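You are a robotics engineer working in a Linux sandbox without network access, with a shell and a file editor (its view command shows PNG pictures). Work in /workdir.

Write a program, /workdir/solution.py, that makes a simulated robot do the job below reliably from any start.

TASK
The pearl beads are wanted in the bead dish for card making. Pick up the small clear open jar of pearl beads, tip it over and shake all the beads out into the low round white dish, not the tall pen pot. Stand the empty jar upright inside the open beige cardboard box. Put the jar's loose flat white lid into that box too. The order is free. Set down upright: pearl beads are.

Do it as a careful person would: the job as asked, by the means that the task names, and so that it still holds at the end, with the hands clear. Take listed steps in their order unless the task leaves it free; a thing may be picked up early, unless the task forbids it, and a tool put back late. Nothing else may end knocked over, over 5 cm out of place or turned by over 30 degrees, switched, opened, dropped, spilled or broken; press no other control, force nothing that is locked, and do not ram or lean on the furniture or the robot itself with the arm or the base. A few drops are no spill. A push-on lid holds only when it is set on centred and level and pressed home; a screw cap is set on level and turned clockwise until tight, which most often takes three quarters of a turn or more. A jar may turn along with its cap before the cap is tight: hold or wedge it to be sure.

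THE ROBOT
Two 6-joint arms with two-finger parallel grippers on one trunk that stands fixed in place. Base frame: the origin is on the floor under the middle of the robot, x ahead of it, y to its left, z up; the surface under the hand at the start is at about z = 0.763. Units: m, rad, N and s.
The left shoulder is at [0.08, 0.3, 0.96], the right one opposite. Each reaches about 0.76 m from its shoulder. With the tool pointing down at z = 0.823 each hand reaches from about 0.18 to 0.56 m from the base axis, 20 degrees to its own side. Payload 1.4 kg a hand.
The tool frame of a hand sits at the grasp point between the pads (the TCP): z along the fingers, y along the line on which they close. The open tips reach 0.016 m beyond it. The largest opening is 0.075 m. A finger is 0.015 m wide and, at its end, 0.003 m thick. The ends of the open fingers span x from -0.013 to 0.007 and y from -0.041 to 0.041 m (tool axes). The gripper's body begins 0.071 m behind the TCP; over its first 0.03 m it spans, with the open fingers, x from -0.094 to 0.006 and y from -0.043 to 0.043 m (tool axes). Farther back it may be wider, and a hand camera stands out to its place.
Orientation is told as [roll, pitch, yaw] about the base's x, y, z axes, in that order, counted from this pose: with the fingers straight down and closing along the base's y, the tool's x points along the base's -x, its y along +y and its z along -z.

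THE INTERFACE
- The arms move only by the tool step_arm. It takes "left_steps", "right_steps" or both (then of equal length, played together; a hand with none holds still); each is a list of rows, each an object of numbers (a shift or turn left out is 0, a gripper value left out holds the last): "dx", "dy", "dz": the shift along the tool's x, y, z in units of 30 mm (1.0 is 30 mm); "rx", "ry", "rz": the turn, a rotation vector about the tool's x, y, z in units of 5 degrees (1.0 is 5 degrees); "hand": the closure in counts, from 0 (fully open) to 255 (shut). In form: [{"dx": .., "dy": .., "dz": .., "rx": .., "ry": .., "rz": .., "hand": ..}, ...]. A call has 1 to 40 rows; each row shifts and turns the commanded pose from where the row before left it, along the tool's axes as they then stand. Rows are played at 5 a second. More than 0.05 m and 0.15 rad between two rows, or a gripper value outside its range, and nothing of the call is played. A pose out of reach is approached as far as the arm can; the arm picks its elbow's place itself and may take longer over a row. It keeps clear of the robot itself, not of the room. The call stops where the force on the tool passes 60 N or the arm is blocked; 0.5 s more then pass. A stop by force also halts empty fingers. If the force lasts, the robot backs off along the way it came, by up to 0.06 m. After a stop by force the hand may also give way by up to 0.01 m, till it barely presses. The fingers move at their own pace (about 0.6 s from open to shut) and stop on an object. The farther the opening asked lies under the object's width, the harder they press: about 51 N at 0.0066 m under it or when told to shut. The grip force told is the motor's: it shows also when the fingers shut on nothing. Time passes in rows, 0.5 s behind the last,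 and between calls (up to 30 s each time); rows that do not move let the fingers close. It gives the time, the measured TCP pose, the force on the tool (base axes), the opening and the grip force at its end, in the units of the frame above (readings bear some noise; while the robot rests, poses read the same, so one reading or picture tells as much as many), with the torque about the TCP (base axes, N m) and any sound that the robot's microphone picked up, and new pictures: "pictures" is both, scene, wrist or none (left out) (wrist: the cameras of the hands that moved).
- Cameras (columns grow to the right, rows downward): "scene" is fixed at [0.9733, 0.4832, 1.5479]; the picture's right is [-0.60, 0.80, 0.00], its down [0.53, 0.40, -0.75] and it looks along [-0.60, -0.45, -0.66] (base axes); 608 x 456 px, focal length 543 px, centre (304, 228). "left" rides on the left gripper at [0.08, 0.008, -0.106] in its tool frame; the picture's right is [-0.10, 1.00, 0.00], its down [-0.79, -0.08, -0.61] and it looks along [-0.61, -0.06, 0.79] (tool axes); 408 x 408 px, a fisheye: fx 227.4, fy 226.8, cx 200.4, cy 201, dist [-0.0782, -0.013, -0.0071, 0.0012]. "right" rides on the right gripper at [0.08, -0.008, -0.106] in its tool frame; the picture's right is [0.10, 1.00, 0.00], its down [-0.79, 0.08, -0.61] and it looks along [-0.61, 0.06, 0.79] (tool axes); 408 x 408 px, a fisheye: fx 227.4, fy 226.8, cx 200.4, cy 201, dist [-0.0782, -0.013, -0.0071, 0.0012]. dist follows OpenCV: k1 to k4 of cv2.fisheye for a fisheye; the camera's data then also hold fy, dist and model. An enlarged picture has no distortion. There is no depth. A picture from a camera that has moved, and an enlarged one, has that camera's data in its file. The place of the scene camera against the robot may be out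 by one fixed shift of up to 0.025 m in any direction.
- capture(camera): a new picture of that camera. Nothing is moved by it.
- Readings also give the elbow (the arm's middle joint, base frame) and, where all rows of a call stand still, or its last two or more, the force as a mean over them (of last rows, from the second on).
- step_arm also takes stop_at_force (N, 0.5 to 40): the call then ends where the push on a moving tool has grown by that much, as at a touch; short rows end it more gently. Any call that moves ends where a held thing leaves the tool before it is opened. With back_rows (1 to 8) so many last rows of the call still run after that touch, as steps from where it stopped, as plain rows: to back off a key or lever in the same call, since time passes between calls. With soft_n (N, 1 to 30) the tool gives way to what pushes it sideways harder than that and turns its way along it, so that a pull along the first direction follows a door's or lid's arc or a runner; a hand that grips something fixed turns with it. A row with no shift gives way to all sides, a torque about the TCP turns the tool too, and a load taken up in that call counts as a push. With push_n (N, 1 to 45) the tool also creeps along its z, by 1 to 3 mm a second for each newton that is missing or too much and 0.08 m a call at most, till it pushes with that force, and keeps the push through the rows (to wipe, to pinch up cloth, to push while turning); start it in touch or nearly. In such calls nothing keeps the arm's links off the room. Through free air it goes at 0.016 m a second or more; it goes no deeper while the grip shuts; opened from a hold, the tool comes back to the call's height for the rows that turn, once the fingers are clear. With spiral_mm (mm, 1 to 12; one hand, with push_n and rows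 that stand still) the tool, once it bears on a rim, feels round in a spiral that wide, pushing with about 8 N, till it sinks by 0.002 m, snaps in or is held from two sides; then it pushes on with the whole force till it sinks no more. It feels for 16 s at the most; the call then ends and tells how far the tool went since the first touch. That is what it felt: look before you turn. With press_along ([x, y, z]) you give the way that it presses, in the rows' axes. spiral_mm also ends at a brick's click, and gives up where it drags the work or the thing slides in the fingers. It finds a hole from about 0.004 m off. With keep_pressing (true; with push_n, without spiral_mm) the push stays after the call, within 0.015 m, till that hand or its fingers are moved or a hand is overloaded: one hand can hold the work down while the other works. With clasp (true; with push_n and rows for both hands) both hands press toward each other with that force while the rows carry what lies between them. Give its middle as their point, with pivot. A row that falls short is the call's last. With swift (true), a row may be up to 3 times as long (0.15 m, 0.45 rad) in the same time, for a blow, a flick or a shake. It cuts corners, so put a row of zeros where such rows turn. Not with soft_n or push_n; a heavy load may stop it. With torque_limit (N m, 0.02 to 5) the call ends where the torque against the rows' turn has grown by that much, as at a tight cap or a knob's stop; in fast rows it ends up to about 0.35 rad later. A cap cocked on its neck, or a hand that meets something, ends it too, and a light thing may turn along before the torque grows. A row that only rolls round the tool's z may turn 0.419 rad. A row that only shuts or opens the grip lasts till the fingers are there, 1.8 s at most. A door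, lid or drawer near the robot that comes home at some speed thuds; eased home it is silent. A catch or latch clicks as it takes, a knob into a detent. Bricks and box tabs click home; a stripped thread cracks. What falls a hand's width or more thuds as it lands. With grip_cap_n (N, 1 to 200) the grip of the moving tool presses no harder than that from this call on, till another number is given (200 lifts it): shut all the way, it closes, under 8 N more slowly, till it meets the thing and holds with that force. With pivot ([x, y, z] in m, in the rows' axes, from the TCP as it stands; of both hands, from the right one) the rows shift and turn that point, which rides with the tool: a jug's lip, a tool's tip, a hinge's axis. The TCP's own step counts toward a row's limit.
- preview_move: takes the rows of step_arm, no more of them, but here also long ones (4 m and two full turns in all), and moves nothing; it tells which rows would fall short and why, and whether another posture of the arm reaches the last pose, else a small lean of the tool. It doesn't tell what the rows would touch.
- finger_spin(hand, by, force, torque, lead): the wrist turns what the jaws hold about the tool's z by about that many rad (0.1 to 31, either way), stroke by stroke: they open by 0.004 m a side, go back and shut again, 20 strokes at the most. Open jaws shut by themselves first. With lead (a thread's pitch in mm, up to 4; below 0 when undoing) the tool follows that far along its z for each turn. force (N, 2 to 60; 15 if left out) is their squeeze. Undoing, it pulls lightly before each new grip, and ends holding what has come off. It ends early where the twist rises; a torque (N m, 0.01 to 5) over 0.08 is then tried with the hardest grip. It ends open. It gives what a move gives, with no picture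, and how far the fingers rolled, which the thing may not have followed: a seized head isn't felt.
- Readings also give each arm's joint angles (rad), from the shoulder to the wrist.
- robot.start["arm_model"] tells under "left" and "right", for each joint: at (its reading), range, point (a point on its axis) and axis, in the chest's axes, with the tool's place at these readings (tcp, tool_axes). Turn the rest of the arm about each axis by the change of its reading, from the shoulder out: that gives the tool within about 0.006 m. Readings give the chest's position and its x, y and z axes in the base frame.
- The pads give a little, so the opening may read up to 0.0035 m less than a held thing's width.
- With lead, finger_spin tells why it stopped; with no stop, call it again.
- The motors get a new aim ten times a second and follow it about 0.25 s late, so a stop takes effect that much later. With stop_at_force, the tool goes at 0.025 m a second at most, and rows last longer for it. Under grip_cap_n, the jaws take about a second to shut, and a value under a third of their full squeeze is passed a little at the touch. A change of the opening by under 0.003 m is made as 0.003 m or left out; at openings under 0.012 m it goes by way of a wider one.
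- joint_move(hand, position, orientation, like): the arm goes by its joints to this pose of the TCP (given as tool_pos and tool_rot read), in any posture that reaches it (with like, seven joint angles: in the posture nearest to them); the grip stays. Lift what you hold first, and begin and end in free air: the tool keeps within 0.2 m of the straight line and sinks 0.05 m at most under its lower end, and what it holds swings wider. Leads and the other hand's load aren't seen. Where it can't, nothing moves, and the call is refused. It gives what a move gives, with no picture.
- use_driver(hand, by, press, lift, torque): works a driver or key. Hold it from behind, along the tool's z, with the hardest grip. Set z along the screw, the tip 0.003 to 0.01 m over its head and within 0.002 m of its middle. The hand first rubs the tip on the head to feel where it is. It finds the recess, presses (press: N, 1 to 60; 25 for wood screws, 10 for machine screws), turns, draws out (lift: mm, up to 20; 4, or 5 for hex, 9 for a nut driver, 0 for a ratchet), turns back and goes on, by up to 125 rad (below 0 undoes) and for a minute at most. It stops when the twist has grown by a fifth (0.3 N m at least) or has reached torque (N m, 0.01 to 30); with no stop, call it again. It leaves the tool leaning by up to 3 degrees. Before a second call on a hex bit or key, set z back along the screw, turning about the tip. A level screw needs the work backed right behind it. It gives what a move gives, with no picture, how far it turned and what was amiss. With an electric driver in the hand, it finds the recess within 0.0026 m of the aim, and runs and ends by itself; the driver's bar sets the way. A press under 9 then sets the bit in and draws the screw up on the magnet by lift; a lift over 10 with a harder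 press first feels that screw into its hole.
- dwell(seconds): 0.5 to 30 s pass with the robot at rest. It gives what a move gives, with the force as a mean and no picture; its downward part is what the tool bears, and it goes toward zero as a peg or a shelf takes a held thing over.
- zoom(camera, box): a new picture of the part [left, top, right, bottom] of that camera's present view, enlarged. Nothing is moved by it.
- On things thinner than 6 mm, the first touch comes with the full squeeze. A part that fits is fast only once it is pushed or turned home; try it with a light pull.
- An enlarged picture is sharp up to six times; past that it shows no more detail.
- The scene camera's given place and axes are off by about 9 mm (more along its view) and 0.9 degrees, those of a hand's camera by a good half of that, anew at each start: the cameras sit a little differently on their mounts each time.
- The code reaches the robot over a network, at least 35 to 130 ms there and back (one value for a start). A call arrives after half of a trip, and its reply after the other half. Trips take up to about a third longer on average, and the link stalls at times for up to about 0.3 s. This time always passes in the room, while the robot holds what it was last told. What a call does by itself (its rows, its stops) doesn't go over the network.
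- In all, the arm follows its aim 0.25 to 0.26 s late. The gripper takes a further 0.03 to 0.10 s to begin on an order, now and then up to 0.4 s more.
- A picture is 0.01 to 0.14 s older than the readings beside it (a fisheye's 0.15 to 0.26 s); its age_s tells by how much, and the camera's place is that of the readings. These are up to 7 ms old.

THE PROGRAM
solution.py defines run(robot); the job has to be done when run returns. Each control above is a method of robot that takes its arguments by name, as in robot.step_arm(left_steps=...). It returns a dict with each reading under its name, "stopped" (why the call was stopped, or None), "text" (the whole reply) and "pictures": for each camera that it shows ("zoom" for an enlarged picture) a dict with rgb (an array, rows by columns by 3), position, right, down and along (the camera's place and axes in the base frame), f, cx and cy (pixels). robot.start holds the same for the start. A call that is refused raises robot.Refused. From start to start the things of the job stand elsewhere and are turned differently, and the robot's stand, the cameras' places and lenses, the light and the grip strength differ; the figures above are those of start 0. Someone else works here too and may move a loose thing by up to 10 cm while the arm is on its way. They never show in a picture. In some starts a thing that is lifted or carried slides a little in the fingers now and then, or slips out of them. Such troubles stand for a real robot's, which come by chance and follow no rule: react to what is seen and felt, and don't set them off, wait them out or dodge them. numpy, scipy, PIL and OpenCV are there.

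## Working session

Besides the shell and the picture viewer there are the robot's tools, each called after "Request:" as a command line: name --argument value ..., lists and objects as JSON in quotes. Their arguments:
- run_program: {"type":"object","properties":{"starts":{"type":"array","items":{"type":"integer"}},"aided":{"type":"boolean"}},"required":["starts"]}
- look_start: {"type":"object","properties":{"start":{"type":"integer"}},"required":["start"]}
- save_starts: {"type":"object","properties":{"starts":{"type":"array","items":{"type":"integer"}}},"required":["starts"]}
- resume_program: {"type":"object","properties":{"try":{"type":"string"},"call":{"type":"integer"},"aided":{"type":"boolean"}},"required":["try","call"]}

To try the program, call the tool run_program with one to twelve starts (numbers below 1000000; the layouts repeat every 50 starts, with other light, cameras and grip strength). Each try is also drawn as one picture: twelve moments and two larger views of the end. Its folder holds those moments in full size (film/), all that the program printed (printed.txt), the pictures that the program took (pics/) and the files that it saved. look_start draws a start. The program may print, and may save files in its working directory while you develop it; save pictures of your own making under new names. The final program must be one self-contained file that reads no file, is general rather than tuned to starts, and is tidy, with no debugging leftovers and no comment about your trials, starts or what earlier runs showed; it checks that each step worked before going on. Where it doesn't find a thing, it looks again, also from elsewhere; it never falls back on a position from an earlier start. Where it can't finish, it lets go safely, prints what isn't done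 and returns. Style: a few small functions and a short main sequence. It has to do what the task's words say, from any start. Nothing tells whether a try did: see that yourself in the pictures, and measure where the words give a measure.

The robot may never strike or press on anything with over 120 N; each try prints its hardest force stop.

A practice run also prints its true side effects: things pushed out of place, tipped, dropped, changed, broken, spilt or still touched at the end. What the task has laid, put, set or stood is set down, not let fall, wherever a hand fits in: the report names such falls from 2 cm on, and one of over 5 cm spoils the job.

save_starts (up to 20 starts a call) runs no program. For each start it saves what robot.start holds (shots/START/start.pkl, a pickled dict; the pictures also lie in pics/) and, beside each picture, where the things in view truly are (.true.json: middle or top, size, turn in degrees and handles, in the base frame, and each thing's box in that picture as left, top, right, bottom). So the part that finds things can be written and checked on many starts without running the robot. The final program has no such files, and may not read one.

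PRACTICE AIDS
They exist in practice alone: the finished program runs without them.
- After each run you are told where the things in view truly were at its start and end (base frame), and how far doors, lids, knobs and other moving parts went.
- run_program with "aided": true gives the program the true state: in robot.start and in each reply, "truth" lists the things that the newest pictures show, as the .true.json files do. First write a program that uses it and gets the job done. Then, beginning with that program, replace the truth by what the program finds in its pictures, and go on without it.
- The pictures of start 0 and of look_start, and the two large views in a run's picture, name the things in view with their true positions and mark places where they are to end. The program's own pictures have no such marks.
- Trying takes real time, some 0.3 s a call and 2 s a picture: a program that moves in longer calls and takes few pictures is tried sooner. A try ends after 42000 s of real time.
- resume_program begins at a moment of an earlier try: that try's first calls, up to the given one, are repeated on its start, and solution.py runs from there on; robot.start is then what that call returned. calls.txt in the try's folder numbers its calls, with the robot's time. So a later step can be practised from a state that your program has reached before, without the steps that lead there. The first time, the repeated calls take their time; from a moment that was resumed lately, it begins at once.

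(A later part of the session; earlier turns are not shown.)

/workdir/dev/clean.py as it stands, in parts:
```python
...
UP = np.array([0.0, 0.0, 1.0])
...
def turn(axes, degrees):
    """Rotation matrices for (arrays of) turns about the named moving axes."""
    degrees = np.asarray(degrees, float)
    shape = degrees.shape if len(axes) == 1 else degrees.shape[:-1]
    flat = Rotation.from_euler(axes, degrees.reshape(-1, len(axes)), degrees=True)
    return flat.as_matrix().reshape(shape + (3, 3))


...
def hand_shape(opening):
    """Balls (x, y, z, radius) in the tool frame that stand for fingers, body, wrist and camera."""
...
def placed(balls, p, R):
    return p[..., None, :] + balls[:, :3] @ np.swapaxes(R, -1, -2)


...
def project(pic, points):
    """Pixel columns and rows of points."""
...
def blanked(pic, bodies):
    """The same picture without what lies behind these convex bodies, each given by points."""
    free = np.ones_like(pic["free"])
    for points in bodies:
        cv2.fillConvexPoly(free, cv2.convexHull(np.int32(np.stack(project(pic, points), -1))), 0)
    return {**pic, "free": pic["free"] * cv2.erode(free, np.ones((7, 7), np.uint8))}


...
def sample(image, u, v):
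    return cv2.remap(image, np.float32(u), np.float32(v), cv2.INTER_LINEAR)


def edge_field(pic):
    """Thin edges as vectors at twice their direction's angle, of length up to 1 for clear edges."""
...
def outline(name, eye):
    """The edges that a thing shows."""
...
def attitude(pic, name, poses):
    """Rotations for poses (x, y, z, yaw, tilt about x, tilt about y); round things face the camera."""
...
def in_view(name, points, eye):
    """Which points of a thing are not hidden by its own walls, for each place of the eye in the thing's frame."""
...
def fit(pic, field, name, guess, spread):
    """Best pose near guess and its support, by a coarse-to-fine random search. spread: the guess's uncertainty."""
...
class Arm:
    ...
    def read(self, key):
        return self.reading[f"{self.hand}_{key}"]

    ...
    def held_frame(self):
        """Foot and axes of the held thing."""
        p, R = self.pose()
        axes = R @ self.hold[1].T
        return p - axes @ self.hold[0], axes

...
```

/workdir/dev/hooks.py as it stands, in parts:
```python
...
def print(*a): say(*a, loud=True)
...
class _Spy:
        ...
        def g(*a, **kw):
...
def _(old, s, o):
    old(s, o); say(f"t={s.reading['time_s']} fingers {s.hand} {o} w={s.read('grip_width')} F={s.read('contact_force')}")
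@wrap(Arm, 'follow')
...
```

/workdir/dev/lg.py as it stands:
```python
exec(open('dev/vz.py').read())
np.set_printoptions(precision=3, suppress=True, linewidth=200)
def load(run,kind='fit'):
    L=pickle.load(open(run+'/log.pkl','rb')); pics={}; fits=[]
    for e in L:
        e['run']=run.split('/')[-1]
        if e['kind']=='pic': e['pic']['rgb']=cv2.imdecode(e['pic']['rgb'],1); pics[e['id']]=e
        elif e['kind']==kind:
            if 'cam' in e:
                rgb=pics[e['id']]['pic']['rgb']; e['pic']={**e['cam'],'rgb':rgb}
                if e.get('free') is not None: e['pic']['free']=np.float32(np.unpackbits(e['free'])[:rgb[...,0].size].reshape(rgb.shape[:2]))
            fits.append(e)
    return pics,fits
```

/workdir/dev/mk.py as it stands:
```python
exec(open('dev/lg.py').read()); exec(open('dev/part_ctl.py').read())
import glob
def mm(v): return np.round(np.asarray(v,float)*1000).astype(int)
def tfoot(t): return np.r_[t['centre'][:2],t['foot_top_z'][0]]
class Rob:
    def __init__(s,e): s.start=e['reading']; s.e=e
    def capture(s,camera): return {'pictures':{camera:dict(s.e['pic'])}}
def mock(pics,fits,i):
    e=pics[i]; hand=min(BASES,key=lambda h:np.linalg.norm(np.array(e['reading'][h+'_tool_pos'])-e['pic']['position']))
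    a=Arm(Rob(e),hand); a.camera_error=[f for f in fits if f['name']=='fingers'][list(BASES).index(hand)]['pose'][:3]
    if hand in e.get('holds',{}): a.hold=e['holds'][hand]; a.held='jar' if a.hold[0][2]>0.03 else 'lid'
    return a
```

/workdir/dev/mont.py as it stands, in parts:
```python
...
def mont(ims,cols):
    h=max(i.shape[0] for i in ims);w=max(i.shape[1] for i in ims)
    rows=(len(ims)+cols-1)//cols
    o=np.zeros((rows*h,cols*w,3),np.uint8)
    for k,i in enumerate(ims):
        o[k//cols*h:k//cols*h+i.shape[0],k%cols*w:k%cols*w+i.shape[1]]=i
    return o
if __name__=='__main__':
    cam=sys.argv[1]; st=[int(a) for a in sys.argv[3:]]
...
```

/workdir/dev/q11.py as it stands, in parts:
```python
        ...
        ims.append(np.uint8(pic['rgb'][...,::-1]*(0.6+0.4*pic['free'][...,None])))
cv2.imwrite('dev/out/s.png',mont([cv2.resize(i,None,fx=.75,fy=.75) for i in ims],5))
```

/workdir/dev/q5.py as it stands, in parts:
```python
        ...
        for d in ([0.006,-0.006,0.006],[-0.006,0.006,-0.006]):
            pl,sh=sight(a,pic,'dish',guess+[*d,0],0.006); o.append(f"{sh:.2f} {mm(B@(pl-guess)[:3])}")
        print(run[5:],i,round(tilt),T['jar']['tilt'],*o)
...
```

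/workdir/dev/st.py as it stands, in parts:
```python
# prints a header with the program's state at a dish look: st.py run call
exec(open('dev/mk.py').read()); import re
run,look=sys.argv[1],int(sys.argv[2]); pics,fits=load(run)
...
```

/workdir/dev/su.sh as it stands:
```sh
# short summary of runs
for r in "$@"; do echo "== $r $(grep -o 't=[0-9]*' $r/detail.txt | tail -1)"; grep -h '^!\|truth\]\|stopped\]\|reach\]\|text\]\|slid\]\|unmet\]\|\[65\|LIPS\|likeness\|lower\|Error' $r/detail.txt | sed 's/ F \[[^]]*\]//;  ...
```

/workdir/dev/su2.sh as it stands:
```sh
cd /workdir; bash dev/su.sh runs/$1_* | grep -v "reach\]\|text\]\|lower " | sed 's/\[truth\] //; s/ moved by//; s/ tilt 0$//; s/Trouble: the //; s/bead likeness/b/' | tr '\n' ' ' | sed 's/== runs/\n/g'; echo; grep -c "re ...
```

Request:
run_program --starts '[116,114,122,123,125,127,128,129,131,132,134,135]' --aided true

```text
start 116: the program ran to its end; ended at 226 s after 157 calls; force stops 0; side effects: none; picture: runs/024_start116/film.png
truly, at the start (base frame, m): pearl beads jar middle [0.553, 0.089, 0.788], turned 119.0 degrees; bead dish middle [0.428, 0.285, 0.778], turned 148.0 degrees; card box top [0.627, -0.122, 0.757], turned -130.0 degrees; jar lid middle [0.463, 0.092, 0.761], turned -89.0 degrees; card box middle [0.627, -0.122, 0.785], turned -130.0 degrees; cover of the winter card middle [0.745, 0.279, 0.759], turned to -0.0 degrees (shut 0.0, open 170.0); paper sheet middle [0.672, 0.552, 0.757], its own corners [[0.648, 0.679, 0.756], [0.547, 0.582, 0.756], [0.696, 0.426, 0.759], [0.797, 0.523, 0.759]], 100% lying open; paper sheet middle [0.674, 0.557, 0.757], its own corners [[0.648, 0.683, 0.756], [0.549, 0.584, 0.756], [0.701, 0.431, 0.759], [0.8,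 0.53, 0.759]], 100% lying open; craft mat middle [0.797, 0.3, 0.757], turned -89.0 degrees; gift tag middle [0.79, 0.436, 0.768], turned -75.0 degrees; gift tag middle [0.778, 0.123, 0.765], turned -122.0 degrees; press cover plate middle [0.818, -0.388, 0.798], turned to 0.0 degrees (shut 0.0, open 108.0); press bed middle [0.82, -0.387, 0.79], slid to 0.0 (shut 0.0, open 0.25)
truly, at the end (base frame, m): pearl beads jar middle [0.678, -0.146, 0.792], turned 96.0 degrees; bead dish middle [0.428, 0.285, 0.778], turned 148.0 degrees; card box top [0.626, -0.122, 0.757], turned -130.0 degrees; jar lid middle [0.607, -0.107, 0.765], turned -67.0 degrees; card box middle [0.626, -0.122, 0.785], turned -130.0 degrees
truly, parts that move: cover of the winter card turns from 0 (shut) to 170 (open) degrees: -0 at the start, -0 to -0 on the way, -0 at the end; press cover plate turns from 0 (shut) to 108 (open) degrees: 0 at the start, 0 to 0 on the way, 0 at the end; press bed slides from 0 (shut) to 250 (open) mm: 0 at the start, 0 to 0 on the way, 0 at the end; press crank turns from 0 (shut) to 1800 (open) degrees: 0 at the start, 0 to 0 on the way, 0 at the end; press roller turns from 0 (shut) to 360 (open) degrees: -0 at the start, -0 to -0 on the way, -0 at the end; floating hinge of the press cover slides from 0 (shut) to 1 (open) mm: -0.3 at the start, -0.3 to -0.3 on the way, -0.3 at the end; roller bearings slides from 0 (shut) to 3 (open) mm: -0 at the start, -0 to -0 on the way, -0 at the end
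solution.py:1032: RuntimeWarning: invalid value encountered in arccos
  if callers()[0] == 'pour' and any(abs(np.degrees(np.arccos((R @ s.hold[1].T)[2, 2])) - t) < 1 for t in (80, 90, 100)):

start 114: the program ran to its end; ended at 204 s after 135 calls; force stops 0; side effects: none; picture: runs/024_start114/film.png
truly, at the start (base frame, m): pearl beads jar middle [0.569, 0.063, 0.787], turned -17.0 degrees; bead dish middle [0.429, 0.277, 0.777], turned -117.0 degrees; card box top [0.592, -0.144, 0.755], turned 50.0 degrees; jar lid middle [0.423, 0.075, 0.76], turned -87.0 degrees; card box middle [0.592, -0.144, 0.784], turned 50.0 degrees; cover of the winter card middle [0.702, 0.268, 0.757], turned to -0.0 degrees (shut 0.0, open 170.0); paper sheet middle [0.623, 0.54, 0.756], its own corners [[0.596, 0.666, 0.754], [0.497, 0.567, 0.754], [0.649, 0.415, 0.757], [0.748, 0.513, 0.757]], 100% lying open; paper sheet middle [0.625, 0.545, 0.756], its own corners [[0.596, 0.67, 0.754], [0.499, 0.569, 0.754], [0.655, 0.42, 0.757], [0.752, 0.52, 0.757]], 100% lying open; craft mat middle [0.754, 0.291, 0.755], turned -87.0 degrees; gift tag middle [0.744, 0.426, 0.766], turned -74.0 degrees; gift tag middle [0.738, 0.114, 0.764], turned -121.0 degrees; press cover plate middle [0.788, -0.397, 0.796], turned to 0.0 degrees (shut 0.0, open 108.0); press bed middle [0.791, -0.396, 0.788], slid to 0.0 (shut 0.0, open 0.25); gift tag middle [0.822, 0.359, 0.763], turned -67.0 degrees
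truly, at the end (base frame, m): pearl beads jar middle [0.56, -0.115, 0.791], turned -31.0 degrees; bead dish middle [0.429, 0.277, 0.777], turned -117.0 degrees; card box top [0.591, -0.144, 0.755], turned 50.0 degrees; jar lid middle [0.625, -0.157, 0.764], turned -95.0 degrees; card box middle [0.591, -0.144, 0.784], turned 50.0 degrees
truly, parts that move: cover of the winter card turns from 0 (shut) to 170 (open) degrees: -0 at the start, -0 to -0 on the way, -0 at the end; press cover plate turns from 0 (shut) to 108 (open) degrees: 0 at the start, 0 to 0 on the way, 0 at the end; press bed slides from 0 (shut) to 250 (open) mm: 0 at the start, 0 to 0 on the way, 0 at the end; press crank turns from 0 (shut) to 1800 (open) degrees: 0 at the start, 0 to 0 on the way, 0 at the end; press roller turns from 0 (shut) to 360 (open) degrees: -0 at the start, -0 to -0 on the way, -0 at the end; roller bearings slides from 0 (shut) to 3 (open) mm: -0 at the start, -0 to -0 on the way, -0 at the end; floating hinge of the press cover slides from 0 (shut) to 1 (open) mm: -0.3 at the start, -0.3 to -0.3 on the way, -0.3 at the end
#14 Trouble: the lid stands elsewhere

start 122: the program ran to its end; ended at 199 s after 122 calls; force stops 0; side effects: none; picture: runs/024_start122/film.png
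truly, at the start (base frame, m): pearl beads jar middle [0.671, 0.116, 0.783], turned 177.0 degrees; bead dish middle [0.446, 0.322, 0.773], turned 144.0 degrees; card box top [0.539, -0.102, 0.751], turned 146.0 degrees; jar lid middle [0.48, 0.181, 0.756], turned -85.0 degrees; card box middle [0.539, -0.102, 0.78], turned 146.0 degrees; cover of the winter card middle [0.75, 0.385, 0.753], turned to -0.0 degrees (shut 0.0, open 170.0); gift tag middle [0.793, 0.231, 0.759], turned -119.0 degrees; craft mat middle [0.801, 0.409, 0.751], turned -85.0 degrees
truly, at the end (base frame, m): pearl beads jar middle [0.54, -0.155, 0.787], turned 139.0 degrees; bead dish middle [0.446, 0.322, 0.773], turned 144.0 degrees; card box top [0.541, -0.104, 0.751], turned 146.0 degrees; jar lid middle [0.566, -0.089, 0.76], turned -94.0 degrees; card box middle [0.541, -0.104, 0.78], turned 146.0 degrees
truly, parts that move: cover of the winter card turns from 0 (shut) to 170 (open) degrees: -0 at the start, -0 to -0 on the way, -0 at the end; press cover plate turns from 0 (shut) to 108 (open) degrees: 0 at the start, 0 to 0 on the way, 0 at the end; press bed slides from 0 (shut) to 250 (open) mm: 0 at the start, 0 to 0 on the way, 0 at the end; press crank turns from 0 (shut) to 1800 (open) degrees: 0 at the start, 0 to 0 on the way, 0 at the end

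start 123: the program ran to its end; ended at 330 s after 235 calls; force stops 0; side effects: none; picture: runs/024_start123/film.png
truly, at the start (base frame, m): pearl beads jar middle [0.64, 0.075, 0.791], turned -44.0 degrees; bead dish middle [0.526, 0.316, 0.781], turned 66.0 degrees; card box top [0.594, -0.162, 0.76], turned 123.0 degrees; jar lid middle [0.509, 0.111, 0.764], turned -92.0 degrees; card box middle [0.594, -0.162, 0.788], turned 123.0 degrees; cover of the winter card middle [0.803, 0.281, 0.762], turned to -0.0 degrees (shut 0.0, open 170.0)
truly, at the end (base frame, m): pearl beads jar middle [0.549, -0.2, 0.795], turned -55.0 degrees; bead dish middle [0.527, 0.319, 0.781], turned 65.0 degrees; card box top [0.594, -0.162, 0.76], turned 123.0 degrees; jar lid middle [0.618, -0.18, 0.768], turned -166.0 degrees; card box middle [0.594, -0.162, 0.788], turned 123.0 degrees
truly, parts that move: cover of the winter card turns from 0 (shut) to 170 (open) degrees: -0 at the start, -0 to -0 on the way, -0 at the end; press cover plate turns from 0 (shut) to 108 (open) degrees: 0 at the start, 0 to 0 on the way, 0 at the end; press bed slides from 0 (shut) to 250 (open) mm: 0 at the start, 0 to 0 on the way, 0 at the end; press crank turns from 0 (shut) to 1800 (open) degrees: 0 at the start, 0 to 0 on the way, 0 at the end; press roller turns from 0 (shut) to 360 (open) degrees: -0 at the start, -0 to -0 on the way, -0 at the end

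start 125: the program ran to its end; ended at 256 s after 174 calls; force stops 0; side effects: none; picture: runs/024_start125/film.png
truly, at the start (base frame, m): pearl beads jar middle [0.494, -0.081, 0.791], turned 69.0 degrees; bead dish middle [0.482, 0.193, 0.781], turned 78.0 degrees; card box top [0.6, -0.3, 0.76], turned -167.0 degrees; jar lid middle [0.507, 0.014, 0.764], turned -95.0 degrees; card box middle [0.6, -0.3, 0.788], turned -167.0 degrees; paper sheet middle [0.765, 0.449, 0.76], its own corners [[0.755, 0.577, 0.759], [0.644, 0.492, 0.759], [0.775, 0.32, 0.762], [0.886, 0.405, 0.762]], 100% lying open; paper sheet middle [0.769, 0.453, 0.76], its own corners [[0.756, 0.581, 0.759], [0.647, 0.494, 0.759], [0.781, 0.325, 0.762], [0.891, 0.412, 0.762]], 100% lying open
truly, at the end (base frame, m): pearl beads jar middle [0.593, -0.266, 0.795], turned -9.0 degrees; bead dish middle [0.482, 0.193, 0.781], turned 78.0 degrees; card box top [0.601, -0.3, 0.76], turned -167.0 degrees; jar lid middle [0.622, -0.326, 0.768], turned -87.0 degrees; card box middle [0.601, -0.3, 0.788], turned -167.0 degrees
truly, parts that move: cover of the winter card turns from 0 (shut) to 170 (open) degrees: -0 at the start, -0 to -0 on the way, -0 at the end; press cover plate turns from 0 (shut) to 108 (open) degrees: 0 at the start, 0 to 0 on the way, 0 at the end; press bed slides from 0 (shut) to 250 (open) mm: 0 at the start, 0 to 0 on the way, 0 at the end; press crank turns from 0 (shut) to 1800 (open) degrees: 0 at the start, 0 to 0 on the way, 0 at the end; press roller turns from 0 (shut) to 360 (open) degrees: -0 at the start, -0 to -0 on the way, -0 at the end
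solution.py:1032: RuntimeWarning: invalid value encountered in arccos
  if callers()[0] == 'pour' and any(abs(np.degrees(np.arccos((R @ s.hold[1].T)[2, 2])) - t) < 1 for t in (80, 90, 100)):
#126 Trouble: the jar is not where it was

start 127: the program ran to its end; ended at 340 s after 219 calls; force stops 0; side effects: none; picture: runs/024_start127/film.png
truly, at the start (base frame, m): pearl beads jar middle [0.728, -0.089, 0.792], turned -33.0 degrees; bead dish middle [0.482, 0.228, 0.782], turned 21.0 degrees; card box top [0.529, -0.231, 0.76], turned 103.0 degrees; jar lid middle [0.5, 0.034, 0.765], turned -94.0 degrees; card box middle [0.529, -0.231, 0.789], turned 103.0 degrees; paper sheet middle [0.753, 0.472, 0.761], its own corners [[0.741, 0.6, 0.759], [0.631, 0.514, 0.759], [0.765, 0.344, 0.762], [0.875, 0.43, 0.762]], 100% lying open; paper sheet middle [0.756, 0.476, 0.761], its own corners [[0.742, 0.604, 0.76], [0.634, 0.515, 0.76], [0.771, 0.349, 0.763], [0.879, 0.437, 0.763]], 100% lying open; cover of the winter card middle [0.8, 0.193, 0.763], turned to -0.0 degrees (shut 0.0, open 170.0)
truly, at the end (base frame, m): pearl beads jar middle [0.471, -0.249, 0.796], turned -28.0 degrees; bead dish middle [0.482, 0.228, 0.782], turned 21.0 degrees; card box top [0.529, -0.231, 0.76], turned 103.0 degrees; jar lid middle [0.562, -0.239, 0.769], turned 163.0 degrees; card box middle [0.529, -0.231, 0.789], turned 103.0 degrees
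truly, parts that move: cover of the winter card turns from 0 (shut) to 170 (open) degrees: -0 at the start, -0 to -0 on the way, -0 at the end; press cover plate turns from 0 (shut) to 108 (open) degrees: 0 at the start, 0 to 0 on the way, 0 at the end; press bed slides from 0 (shut) to 250 (open) mm: 0 at the start, 0 to 0 on the way, 0 at the end; press crank turns from 0 (shut) to 1800 (open) degrees: 0 at the start, 0 to 0 on the way, 0 at the end; press roller turns from 0 (shut) to 360 (open) degrees: -0 at the start, -0 to -0 on the way, -0 at the end
solution.py:1032: RuntimeWarning: invalid value encountered in arccos
  if callers()[0] == 'pour' and any(abs(np.degrees(np.arccos((R @ s.hold[1].T)[2, 2])) - t) < 1 for t in (80, 90, 100)):
#169 Trouble: the jar is not where it was

start 128: the program ran to its end; ended at 197 s after 129 calls; force stops 0; side effects: none; picture: runs/024_start128/film.png
truly, at the start (base frame, m): pearl beads jar middle [0.568, 0.111, 0.8], turned -6.0 degrees; bead dish middle [0.543, 0.359, 0.79], turned -154.0 degrees; card box top [0.581, -0.115, 0.768], turned 150.0 degrees; jar lid middle [0.455, 0.119, 0.773], turned -89.0 degrees; card box middle [0.581, -0.115, 0.797], turned 150.0 degrees; cover of the winter card middle [0.74, 0.305, 0.77], turned to -0.0 degrees (shut 0.0, open 170.0); paper sheet middle [0.668, 0.579, 0.768], its own corners [[0.645, 0.705, 0.767], [0.543, 0.609, 0.767], [0.691, 0.452, 0.77], [0.793, 0.548, 0.77]], 100% lying open; paper sheet middle [0.671, 0.583, 0.769], its own corners [[0.645, 0.709, 0.767], [0.545, 0.611, 0.767], [0.696, 0.457, 0.77], [0.796, 0.555, 0.77]], 100% lying open; craft mat middle [0.792, 0.326, 0.768], turned -89.0 degrees; gift tag middle [0.771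, 0.149, 0.776], turned -123.0 degrees; press cover plate middle [0.807, -0.363, 0.809], turned to 0.0 degrees (shut 0.0, open 108.0); press bed middle [0.809, -0.362, 0.801], slid to 0.0 (shut 0.0, open 0.25); gift tag middle [0.786, 0.461, 0.779], turned -75.0 degrees
truly, at the end (base frame, m): pearl beads jar middle [0.579, -0.169, 0.804], turned -40.0 degrees; bead dish middle [0.547, 0.354, 0.79], turned -152.0 degrees; card box top [0.581, -0.115, 0.768], turned 150.0 degrees; jar lid middle [0.608, -0.092, 0.777], turned -138.0 degrees; card box middle [0.581, -0.115, 0.797], turned 150.0 degrees
truly, parts that move: cover of the winter card turns from 0 (shut) to 170 (open) degrees: -0 at the start, -0 to -0 on the way, -0 at the end; press cover plate turns from 0 (shut) to 108 (open) degrees: 0 at the start, 0 to 0 on the way, 0 at the end; press bed slides from 0 (shut) to 250 (open) mm: 0 at the start, 0 to 0 on the way, 0 at the end; press crank turns from 0 (shut) to 1800 (open) degrees: 0 at the start, 0 to 0 on the way, 0 at the end; press roller turns from 0 (shut) to 360 (open) degrees: -0 at the start, -0 to -0 on the way, -0 at the end; floating hinge of the press cover slides from 0 (shut) to 1 (open) mm: -0.3 at the start, -0.3 to -0.3 on the way, -0.3 at the end; roller bearings slides from 0 (shut) to 3 (open) mm: -0 at the start, -0 to -0 on the way, -0 at the end

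start 129: the program ran to its end; ended at 288 s after 203 calls; force stops 0; side effects: none; picture: runs/024_start129/film.png
truly, at the start (base frame, m): pearl beads jar middle [0.624, 0.174, 0.783], turned 80.0 degrees; bead dish middle [0.424, 0.276, 0.773], turned -61.0 degrees; card box top [0.55, -0.158, 0.752], turned 43.0 degrees; jar lid middle [0.472, 0.158, 0.756], turned -88.0 degrees; card box middle [0.55, -0.158, 0.78], turned 43.0 degrees; cover of the winter card middle [0.752, 0.351, 0.754], turned to -0.0 degrees (shut 0.0, open 170.0); gift tag middle [0.787, 0.195, 0.76], turned -121.0 degrees; craft mat middle [0.803, 0.373, 0.752], turned -88.0 degrees; paper sheet middle [0.673, 0.623, 0.752], its own corners [[0.647, 0.748, 0.75], [0.548, 0.65, 0.75], [0.699, 0.497, 0.753], [0.799, 0.595, 0.753]], 100% lying open; paper sheet middle [0.676, 0.627, 0.752], its own corners [[0.647, 0.752, 0.751], [0.55, 0.652, 0.751], [0.705, 0.502, 0.754], [0.802, 0.602, 0.754]], 100% lying open; press cover plate middle [0.835, -0.316, 0.793], turned to 0.0 degrees (shut 0.0, open 108.0)
truly, at the end (base frame, m): pearl beads jar middle [0.556, -0.2, 0.787], turned 74.0 degrees; bead dish middle [0.424, 0.276, 0.773], turned -61.0 degrees; card box top [0.548, -0.156, 0.752], turned 44.0 degrees; jar lid middle [0.55, -0.126, 0.76], turned -79.0 degrees; card box middle [0.548, -0.156, 0.78], turned 44.0 degrees
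truly, parts that move: cover of the winter card turns from 0 (shut) to 170 (open) degrees: -0 at the start, -0 to -0 on the way, -0 at the end; press cover plate turns from 0 (shut) to 108 (open) degrees: 0 at the start, 0 to 0 on the way, 0 at the end; press bed slides from 0 (shut) to 250 (open) mm: 0 at the start, 0 to 0 on the way, 0 at the end; press crank turns from 0 (shut) to 1800 (open) degrees: 0 at the start, 0 to 0 on the way, 0 at the end; floating hinge of the press cover slides from 0 (shut) to 1 (open) mm: -0.3 at the start, -0.3 to -0.3 on the way, -0.3 at the end; roller bearings slides from 0 (shut) to 3 (open) mm: -0 at the start, -0 to -0 on the way, -0 at the end; press roller turns from 0 (shut) to 360 (open) degrees: -0 at the start, -0 to -0 on the way, -0 at the end

start 131: the program ran to its end; ended at 268 s after 182 calls; force stops 0; side effects: none; picture: runs/024_start131/film.png
truly, at the start (base frame, m): pearl beads jar middle [0.634, -0.04, 0.792], turned -164.0 degrees; bead dish middle [0.344, 0.202, 0.782], turned -47.0 degrees; card box top [0.466, -0.269, 0.761], turned -153.0 degrees; jar lid middle [0.437, 0.075, 0.765], turned -90.0 degrees; card box middle [0.466, -0.269, 0.789], turned -153.0 degrees; cover of the winter card middle [0.725, 0.254, 0.763], turned to -0.0 degrees (shut 0.0, open 170.0); paper sheet middle [0.659, 0.529, 0.761], its own corners [[0.639, 0.656, 0.76], [0.535, 0.562, 0.76], [0.68, 0.402, 0.763], [0.783, 0.496, 0.763]], 100% lying open; paper sheet middle [0.662, 0.534, 0.761], its own corners [[0.639, 0.66, 0.76], [0.537, 0.564, 0.76], [0.685, 0.407, 0.763], [0.787, 0.503, 0.763]], 100% lying open; press cover plate middle [0.778, -0.416, 0.802], turned to 0.0 degrees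 (shut 0.0, open 108.0); craft mat middle [0.778, 0.273, 0.761], turned -90.0 degrees; press bed middle [0.78, -0.415, 0.794], slid to 0.0 (shut 0.0, open 0.25); gift tag middle [0.774, 0.409, 0.772], turned -77.0 degrees; gift tag middle [0.753, 0.097, 0.769], turned -124.0 degrees
truly, at the end (base frame, m): pearl beads jar middle [0.496, -0.326, 0.796], turned 104.0 degrees; bead dish middle [0.345, 0.204, 0.782], turned -48.0 degrees; card box top [0.466, -0.269, 0.761], turned -153.0 degrees; jar lid middle [0.466, -0.24, 0.769], turned -91.0 degrees; card box middle [0.466, -0.269, 0.789], turned -153.0 degrees
truly, parts that move: cover of the winter card turns from 0 (shut) to 170 (open) degrees: -0 at the start, -0 to -0 on the way, -0 at the end; press cover plate turns from 0 (shut) to 108 (open) degrees: 0 at the start, 0 to 0 on the way, 0 at the end; press bed slides from 0 (shut) to 250 (open) mm: 0 at the start, 0 to 0 on the way, 0 at the end; press crank turns from 0 (shut) to 1800 (open) degrees: 0 at the start, 0 to 0 on the way, 0 at the end; roller bearings slides from 0 (shut) to 3 (open) mm: -0 at the start, -0 to -0 on the way, -0 at the end; press roller turns from 0 (shut) to 360 (open) degrees: -0 at the start, -0 to -0 on the way, -0 at the end
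solution.py:1032: RuntimeWarning: invalid value encountered in arccos
  if callers()[0] == 'pour' and any(abs(np.degrees(np.arccos((R @ s.hold[1].T)[2, 2])) - t) < 1 for t in (80, 90, 100)):
#134 Trouble: the jar is not where it was

start 132: the program ran to its end; ended at 295 s after 198 calls; force stops 0; side effects: none; picture: runs/024_start132/film.png
truly, at the start (base frame, m): pearl beads jar middle [0.61, -0.029, 0.791], turned 56.0 degrees; bead dish middle [0.628, 0.2, 0.781], turned -120.0 degrees; card box top [0.708, -0.186, 0.76], turned 90.0 degrees; jar lid middle [0.513, 0.088, 0.764], turned -94.0 degrees; card box middle [0.708, -0.186, 0.788], turned 90.0 degrees; cover of the winter card middle [0.812, 0.247, 0.762], turned to -0.0 degrees (shut 0.0, open 170.0); press cover plate middle [0.82, -0.424, 0.801], turned to 0.0 degrees (shut 0.0, open 108.0)
truly, at the end (base frame, m): pearl beads jar middle [0.752, -0.182, 0.795], turned 42.0 degrees; bead dish middle [0.628, 0.2, 0.781], turned -120.0 degrees; card box top [0.709, -0.188, 0.76], turned 89.0 degrees; jar lid middle [0.674, -0.186, 0.768], turned -137.0 degrees; card box middle [0.709, -0.188, 0.788], turned 89.0 degrees
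truly, parts that move: cover of the winter card turns from 0 (shut) to 170 (open) degrees: -0 at the start, -0 to -0 on the way, -0 at the end; press cover plate turns from 0 (shut) to 108 (open) degrees: 0 at the start, 0 to 0 on the way, 0 at the end; press bed slides from 0 (shut) to 250 (open) mm: 0 at the start, 0 to 0 on the way, 0 at the end; press crank turns from 0 (shut) to 1800 (open) degrees: 0 at the start, 0 to 0 on the way, 0 at the end; roller bearings slides from 0 (shut) to 3 (open) mm: -0 at the start, -0 to -0 on the way, -0 at the end; press roller turns from 0 (shut) to 360 (open) degrees: -0 at the start, -0 to -0 on the way, -0 at the end; floating hinge of the press cover slides from 0 (shut) to 1 (open) mm: -0.3 at the start, -0.3 to -0.3 on the way, -0.3 at the end

start 134: the program ran to its end; ended at 193 s after 145 calls; force stops 0; side effects: none; picture: runs/024_start134/film.png
truly, at the start (base frame, m): pearl beads jar middle [0.416, -0.296, 0.794], turned -6.0 degrees; bead dish middle [0.484, -0.035, 0.784], turned 55.0 degrees; card box top [0.273, -0.495, 0.762], turned 118.0 degrees; jar lid middle [0.401, -0.176, 0.767], turned -129.0 degrees; card box middle [0.273, -0.495, 0.791], turned 118.0 degrees; gift tag middle [0.66, -0.358, 0.77], turned -163.0 degrees; cover of the winter card middle [0.737, -0.219, 0.764], turned to -0.0 degrees (shut 0.0, open 170.0); gift tag middle [0.74, -0.388, 0.771], turned -170.0 degrees; craft mat middle [0.79, -0.237, 0.762], turned -129.0 degrees; gift tag middle [0.803, -0.355, 0.776], turned -166.0 degrees
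truly, at the end (base frame, m): pearl beads jar middle [0.315, -0.507, 0.798], turned -58.0 degrees; bead dish middle [0.484, -0.035, 0.784], turned 55.0 degrees; card box top [0.273, -0.495, 0.762], turned 118.0 degrees; jar lid middle [0.24, -0.496, 0.771], turned 138.0 degrees; card box middle [0.273, -0.495, 0.791], turned 118.0 degrees; press cover plate middle [0.354, -0.771, 0.803], turned to 0.0 degrees (shut 0.0, open 108.0); press bed middle [0.357, -0.772, 0.795], slid to 0.0 (shut 0.0, open 0.25)
truly, parts that move: cover of the winter card turns from 0 (shut) to 170 (open) degrees: -0 at the start, -0 to -0 on the way, -0 at the end; press cover plate turns from 0 (shut) to 108 (open) degrees: 0 at the start, 0 to 0 on the way, 0 at the end; press bed slides from 0 (shut) to 250 (open) mm: 0 at the start, 0 to 0 on the way, 0 at the end; press roller turns from 0 (shut) to 360 (open) degrees: -0 at the start, -0 to -0 on the way, -0 at the end; press crank turns from 0 (shut) to 1800 (open) degrees: 0 at the start, 0 to 0 on the way, 0 at the end; roller bearings slides from 0 (shut) to 3 (open) mm: -0 at the start, -0 to -0 on the way, -0 at the end

start 135: the program ran to its end; ended at 242 s after 163 calls; force stops 0; side effects: none; picture: runs/024_start135/film.png
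truly, at the start (base frame, m): pearl beads jar middle [0.628, 0.116, 0.8], turned -116.0 degrees; bead dish middle [0.418, 0.29, 0.79], turned 172.0 degrees; card box top [0.558, -0.221, 0.769], turned 29.0 degrees; jar lid middle [0.489, 0.159, 0.773], turned -87.0 degrees; card box middle [0.558, -0.221, 0.797], turned 29.0 degrees; cover of the winter card middle [0.767, 0.354, 0.771], turned to -0.0 degrees (shut 0.0, open 170.0); gift tag middle [0.804, 0.199, 0.777], turned -121.0 degrees; craft mat middle [0.818, 0.377, 0.769], turned -87.0 degrees
truly, at the end (base frame, m): pearl beads jar middle [0.525, -0.172, 0.804], turned 142.0 degrees; bead dish middle [0.418, 0.29, 0.79], turned 172.0 degrees; card box top [0.558, -0.22, 0.769], turned 29.0 degrees; jar lid middle [0.586, -0.243, 0.777], turned -116.0 degrees; card box middle [0.558, -0.22, 0.797], turned 29.0 degrees
truly, parts that move: cover of the winter card turns from 0 (shut) to 170 (open) degrees: -0 at the start, -0 to -0 on the way, -0 at the end; press cover plate turns from 0 (shut) to 108 (open) degrees: 0 at the start, 0 to 0 on the way, 0 at the end; press bed slides from 0 (shut) to 250 (open) mm: 0 at the start, 0 to 0 on the way, 0 at the end; press crank turns from 0 (shut) to 1800 (open) degrees: 0 at the start, 0 to 0 on the way, 0 at the end; press roller turns from 0 (shut) to 360 (open) degrees: -0 at the start, -0 to -0 on the way, -0 at the end
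```

```bash
cd /workdir && bash dev/su2.sh 024
```

```text
/024_start114 t=188 ! #14 lid stands elsewhere #36 lid [3,2,1] tilt 1 #110 b 0.17 #111 LIPS [(99,-17,-1,15),(114,-15,-2,18),(128,-12,-4,34)] 
/024_start116 t=218 #41 lid [-4,0,0] #103 [slid] jar [3,0,1] tilt 0.0 #104 b 0.29 #105 LIPS [(100,-19,-7,19),(116,-21,-11,34),(127,-19,-12,50)] 
/024_start122 t=183 #24 lid [2,-2,1] tilt 1 #99 b 0.23 #100 LIPS [(99,-20,-5,16),(115,-20,-7,24),(130,-16,-7,48)] 
/024_start123 t=322 #42 lid [-5,-4,0] #104 b 0.75 #105 LIPS [(98,-19,1,11),(113,-21,1,22),(128,-19,-3,40)] #141 b 0.72 #142 LIPS [(98,-20,3,8),(113,-21,0,16),(129,-17,0,39)] #179 b 0.21 #180 LIPS [(98,-17,2,10),(113,-17,1,18),(128,-17,-2,39)] #224 jar [-3,1,0] 
/024_start125 t=248 #99 b 0.22 #100 LIPS [(101,-23,-2,13),(116,-23,-4,21),(130,-21,-7,44)] #122 jar [-59,79,0] ! #126 jar is not where it was #163 jar [1,-8,-9] 
/024_start127 t=332 #42 lid [-5,-1,0] #139 b 0.17 #140 LIPS [(102,-26,-1,10),(117,-26,0,22),(127,-23,4,38)] #151 jar [2,-1,-3] #165 jar [-1,73,0] ! #169 jar is not where it was 
/024_start128 t=182 #99 dish [4,-5,0] #106 b 0.21 #107 LIPS [(101,-25,-3,16),(116,-26,-2,29),(127,-17,0,38)] 
/024_start129 t=278 #47 lid [-5,-1,0] #47 box [-4,-1,0] #109 b 0.49 #110 LIPS [(102,-22,-10,19),(113,-23,-11,28),(128,-18,-12,50)] #145 b 0.17 #146 LIPS [(98,-21,-11,17),(112,-21,-11,25),(129,-18,-13,50)] #191 jar [-4,2,0] 
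/024_start131 t=259 #26 lid [-1,3,1] #68 jar [2,2,0] #106 b 0.19 #107 LIPS [(102,-24,3,11),(117,-25,-3,14),(131,-23,-8,31)] #117 jar [1,-2,-2] #132 jar [12,-55,0] ! #134 jar is not where it was #171 jar [0,-3,-2] 
/024_start132 t=287 #38 lid [-4,-1,0] #38 box [-4,-1,0] #103 b 0.3 #104 LIPS [(101,-20,-6,22),(116,-22,-7,43),(131,-18,-11,57)] #152 jar [2,0,-2] #182 lid [16,1,0] #182 box [16,2,0] #185 lid [-3,0,0] #185 box [-4,-1,0] #185 [unmet] set_down [-6,0,-12] #188 jar [-5,-2,0] #188 lid [-6,-1,0] #188 box [-6,-2,0] 
/024_start134 t=186 #122 b 0.17 #123 LIPS [(100,-18,-6,15),(115,-19,-4,28),(130,-12,-4,51)] 
/024_start135 t=233 #103 b 0.22 #104 LIPS [(98,-21,5,14),(113,-21,7,19),(132,-15,9,42)] #118 jar [0,-3,-3] #152 jar [-3,-2,0] 
runs/024_start123/detail.txt:8 l 3/4/2; j 5/3/3; l 1/4/1; j 9/0/3; j 5/4/2; l 1/4/2; j 7/3/3; l 2/4/1; j -1/0/2; j 4/4/3; l 0/4/3; j -9/0/2; j 10/10/7; l 1/4/2; j -1/0/2; j -3/-1/6; j 2/4/2; l 2/3/2; j 6/3/4; l 3/4/3; j 5/0/2; j 3/3/4; l 1/4/1; j -14/0/4; j 5/3/4; l 2/4/3; j -8/0/2; j 2/0/3; j 4/4/2; l 0/3/1; j 1/3/1; l 4/4/2; j -1/-1/5; j 3/4/1; 
```

```bash
cd /workdir && cat > dev/q14.py <<'E'
exec(open('dev/mk.py').read())
def samples(pattern):
    for run in sorted(glob.glob(pattern)):
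        pics,fits=load(run)
        for i,e in pics.items():
            if 'aim' not in e: continue
            a=mock(pics,fits,i); p,R=a.pose(); pic=dict(e['pic']); pic['position']=pic['position']-R@a.camera_error
            balls=hand_shape(a.read('grip_width')); balls=balls[balls[:,2]>-0.1]
            parts=[balls[balls[:,1]>0.025],balls[balls[:,1]<-0.025],balls[balls[:,2]<-0.07]]
            pic=blanked({**pic,'free':np.ones(pic['rgb'].shape[:2],np.float32)},[placed(b,p,R) for b in parts])
            f,ax=a.held_frame(); z=ax[:,2]; u=z*[1,1,0]/np.hypot(*z[:2]); t=np.arccos(z[2]); B=np.array([u,np.cross(UP,u),UP])
            lip=f+0.066*z+0.025*(u*np.cos(t)-UP*np.sin(t))
            j,d=e['truth']['jar'],e['truth']['dish']; q=np.radians(j['tilt'])
            tl=np.subtract(j['centre'],d['centre'])+0.033*(u*np.sin(q)+UP*np.cos(q))+0.025*(u*np.cos(q)-UP*np.sin(q))+0.023*UP
            yield dict(run=run[5:],i=i,arm=a,pic=pic,aim=e['aim'],true=lip-tl,B=B,tilt=round(np.degrees(t)),lip=lip)
def overlay(pic,name,pose):
    im=np.uint8(255*(pic['rgb'][...,::-1]/255.)**0.6*(0.7+0.3*pic['free'][...,None])).copy()
    m=outline(name,np.linalg.norm(pic['position'][:2]-pose[:2]))[:,0]; R=attitude(pic,name,pose[None])
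    m=m[in_view(name,m,(pic['position']-pose[None,:3])[:,None]@R)[0]]
    for x,y in zip(*project(pic,placed(m,pose[:3],R[0]))): cv2.circle(im,(int(round(x)),int(round(y))),1,(0,0,255),-1)
    return im
if __name__=='__main__':
    ims=[]
    for s in samples('runs/024_*'):
        pose,sh=fit(s['pic'],edge_field(s['pic']),'dish',np.r_[s['aim'],0,0],[.007,.007,.006,0,2,2])
        print(s['run'][9:],s['tilt'],f'{sh:.2f}','prior',mm(s['B']@(s['aim'][:3]-s['true'])),'fit',mm(s['B']@(pose[:3]+0.06*(turn('XY',pose[4:])[:,2]-UP)-s['true'])),end=' | ' if s['tilt']<95 else '\n')
        if 85<s['tilt']<95: ims.append(overlay(s['pic'],'dish',pose)[30:,40:-40])
    cv2.imwrite('dev/out/s.png',mont(ims,5))
E
python dev/q14.py | sed 's/  */ /g; s/\[ /[/g'
```

```text
114 80 0.37 prior [2 -1 2] fit [-2 0 1] | 114 90 0.29 prior [3 -1 3] fit [5 0 -5] | 114 100 0.30 prior [4 -2 3] fit [-2 -3 6]
116 80 0.37 prior [3 -2 5] fit [1 -2 5] | 116 90 0.39 prior [2 -4 4] fit [0 -7 5] | 116 100 0.33 prior [1 -7 5] fit [2 -2 3]
122 80 0.38 prior [0 -4 2] fit [-2 0 1] | 122 90 0.39 prior [0 -4 3] fit [0 0 2] | 122 100 0.33 prior [0 -5 4] fit [1 -1 3]
123 80 0.39 prior [2 2 1] fit [-4 -6 4] | 123 90 0.38 prior [3 2 -1] fit [1 -2 1] | 123 100 0.33 prior [1 1 -2] fit [-3 -8 7]
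123 80 0.43 prior [2 3 -3] fit [-2 -6 -1] | 123 90 0.43 prior [1 3 -4] fit [0 -2 1] | 123 100 0.38 prior [1 2 -5] fit [0 -2 -6]
123 80 0.45 prior [4 2 -2] fit [-3 -3 2] | 123 90 0.41 prior [5 2 -3] fit [1 -2 -3] | 123 100 0.37 prior [3 1 -5] fit [1 -3 -1]
125 80 0.43 prior [-2 1 4] fit [-5 -4 3] | 125 90 0.40 prior [-2 -1 3] fit [-4 -2 -1] | 125 100 0.27 prior [-3 -2 1] fit [-4 -5 3]
127 80 0.50 prior [-4 -1 1] fit [-3 2 -1] | 127 90 0.34 prior [-4 -2 0] fit [-2 0 1] | 127 100 0.31 prior [-4 0 -1] fit [-3 5 10]
128 80 0.38 prior [-3 0 2] fit [-2 -1 -2] | 128 90 0.38 prior [-3 0 1] fit [0 -1 -1] | 128 100 0.32 prior [-4 -1 -1] fit [-1 1 2]
129 80 0.38 prior [-1 -6 4] fit [0 1 1] | 129 90 0.34 prior [-2 -7 4] fit [0 -8 0] | 129 100 0.32 prior [-2 -8 4] fit [1 1 2]
129 81 0.48 prior [1 -7 3] fit [-1 1 2] | 129 90 0.44 prior [0 -8 3] fit [0 1 0] | 129 100 0.39 prior [0 -10 4] fit [1 0 0]
131 80 0.42 prior [-6 5 2] fit [-8 -9 6] | 131 90 0.38 prior [-5 3 0] fit [-3 -9 -4] | 131 100 0.32 prior [-4 2 -1] fit [11 -1 3]
132 80 0.40 prior [-1 -5 2] fit [-4 -3 -1] | 132 90 0.36 prior [0 -7 2] fit [-3 -9 0] | 132 100 0.36 prior [-1 -7 0] fit [-2 -4 0]
134 80 0.42 prior [2 -4 1] fit [0 0 1] | 134 90 0.42 prior [3 -5 1] fit [0 -2 3] | 134 100 0.35 prior [2 -5 2] fit [-1 -2 4]
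135 80 0.45 prior [-2 4 1] fit [-3 -4 2] | 135 90 0.34 prior [-2 5 1] fit [-4 0 7] | 135 100 0.30 prior [-1 5 0] fit [-4 -1 5]
```

View /workdir/dev/out/s.png

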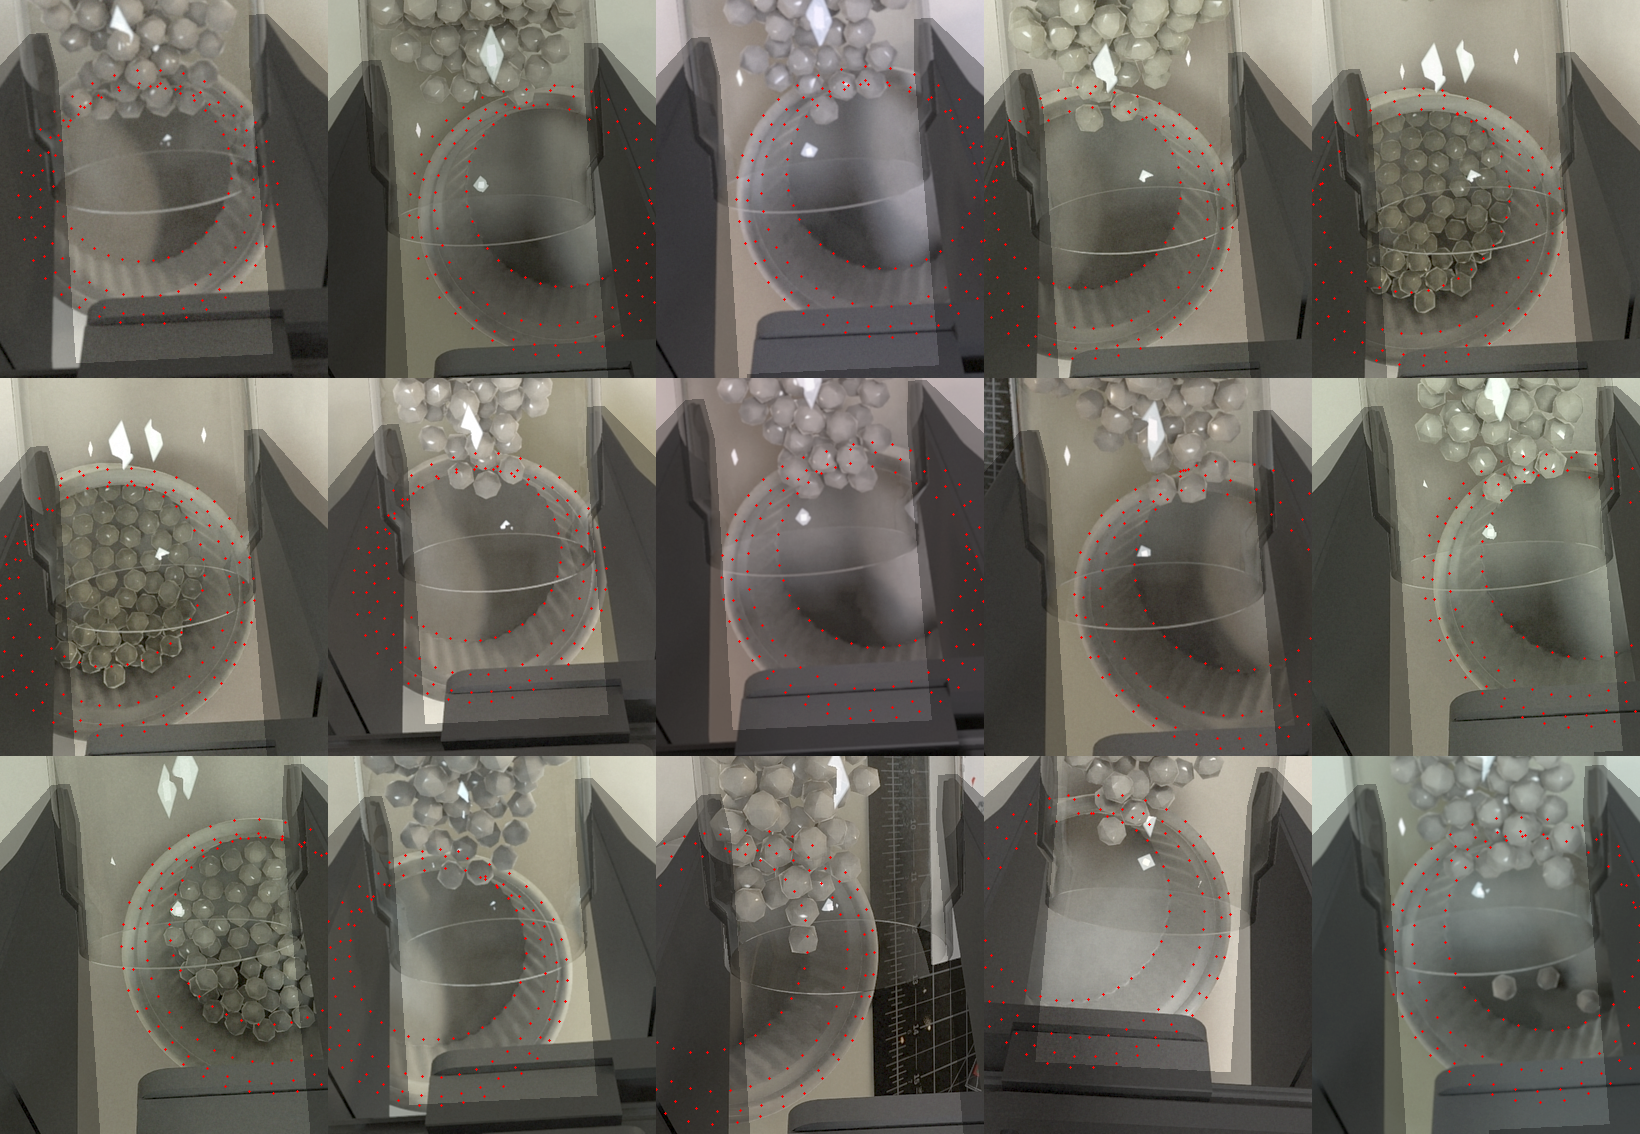

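```bash
cd /workdir && cat > dev/q15.py <<'E'
__name__='x'; exec(open('dev/q14.py').read())
S=list(samples('runs/024_*')); prof=[]
for s in S:
    pic=s['pic']; F=edge_field(pic); pose,sh=fit(pic,F,'dish',np.r_[s['aim'],0,0],[.007,.007,.006,0,2,2])
    p2,s2=fit(pic,F,'dish',np.r_[s['true'],0,0,0],[.0015,.0015,.003,0,2,2]); s['ref']=p2
    print(s['run'][9:],s['tilt'],f'{sh:.2f}/{s2:.2f}',mm(s['B']@(p2[:3]+0.06*(turn('XY',p2[4:])[:,2]-UP)-s['true'])),end=' | ' if s['tilt']<95 else '\n')
    # unwrapped picture in the rim plane
    r=np.arange(0.030,0.052,0.00015); a=np.radians(np.arange(0,360,1.))+np.arctan2(s['B'][0,1],s['B'][0,0])
    P=np.stack([r[:,None]*np.cos(a),r[:,None]*np.sin(a),0.0445+0*r[:,None]*a],-1)@turn('XY',p2[4:]).T+p2[:3]
    u,v=project(pic,P); g=sample(pic['rgb'].mean(2,dtype=np.float32),u,v); m=sample(pic['free'],u,v)>0.5
    if s['tilt']<85: prof.append(np.uint8(np.clip((g-g[m].mean())/g[m].std()*50+128,0,255)*m)[...,None].repeat(3,-1))
cv2.imwrite('dev/out/s.png',mont(prof,4))
pickle.dump([s['ref'] for s in S],open('dev/out/refs.pkl','wb'))
E
python dev/q15.py | sed 's/  */ /g; s/\[ /[/g'
```

```text
114 80 0.37/0.37 [-2 0 0] | 114 90 0.29/0.28 [2 0 2] | 114 100 0.30/0.25 [2 -3 -3]
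116 80 0.37/0.33 [1 -3 5] | 116 90 0.39/0.37 [2 -3 6] | 116 100 0.33/0.26 [4 2 3]
122 80 0.38/0.38 [-2 0 1] | 122 90 0.39/0.39 [0 0 2] | 122 100 0.33/0.33 [1 -1 3]
123 80 0.39/0.37 [2 -2 -1] | 123 90 0.38/0.38 [1 -2 0] | 123 100 0.33/0.28 [-3 0 1]
123 80 0.43/0.43 [1 -5 -4] | 123 90 0.43/0.42 [0 -2 1] | 123 100 0.38/0.33 [0 -2 -1]
123 80 0.45/0.45 [-3 -3 2] | 123 90 0.41/0.41 [1 -2 -3] | 123 100 0.37/0.36 [1 -3 -1]
125 80 0.43/0.42 [-3 -3 0] | 125 90 0.40/0.39 [-4 -2 -1] | 125 100 0.27/0.25 [2 3 4]
127 80 0.50/0.49 [-3 2 -2] | 127 90 0.34/0.32 [-2 0 0] | 127 100 0.31/0.28 [2 2 1]
128 80 0.38/0.38 [-2 -1 -2] | 128 90 0.38/0.34 [-1 -3 -2] | 128 100 0.32/0.32 [-1 1 2]
129 80 0.38/0.38 [0 1 1] | 129 90 0.34/0.34 [0 1 2] | 129 100 0.32/0.32 [2 1 2]
129 81 0.48/0.49 [-1 1 2] | 129 90 0.44/0.41 [0 0 0] | 129 100 0.39/0.39 [1 0 1]
131 80 0.42/0.32 [-4 -7 0] | 131 90 0.38/0.29 [1 0 0] | 131 100 0.32/0.27 [2 1 -1]
132 80 0.40/0.40 [-4 -3 -1] | 132 90 0.36/0.34 [1 -1 -5] | 132 100 0.36/0.35 [-3 -2 -3]
134 80 0.42/0.42 [0 0 1] | 134 90 0.42/0.42 [0 -2 2] | 134 100 0.35/0.35 [2 -3 1]
135 80 0.45/0.44 [-3 -4 2] | 135 90 0.34/0.33 [-3 -4 4] | 135 100 0.30/0.30 [-4 -2 3]
```

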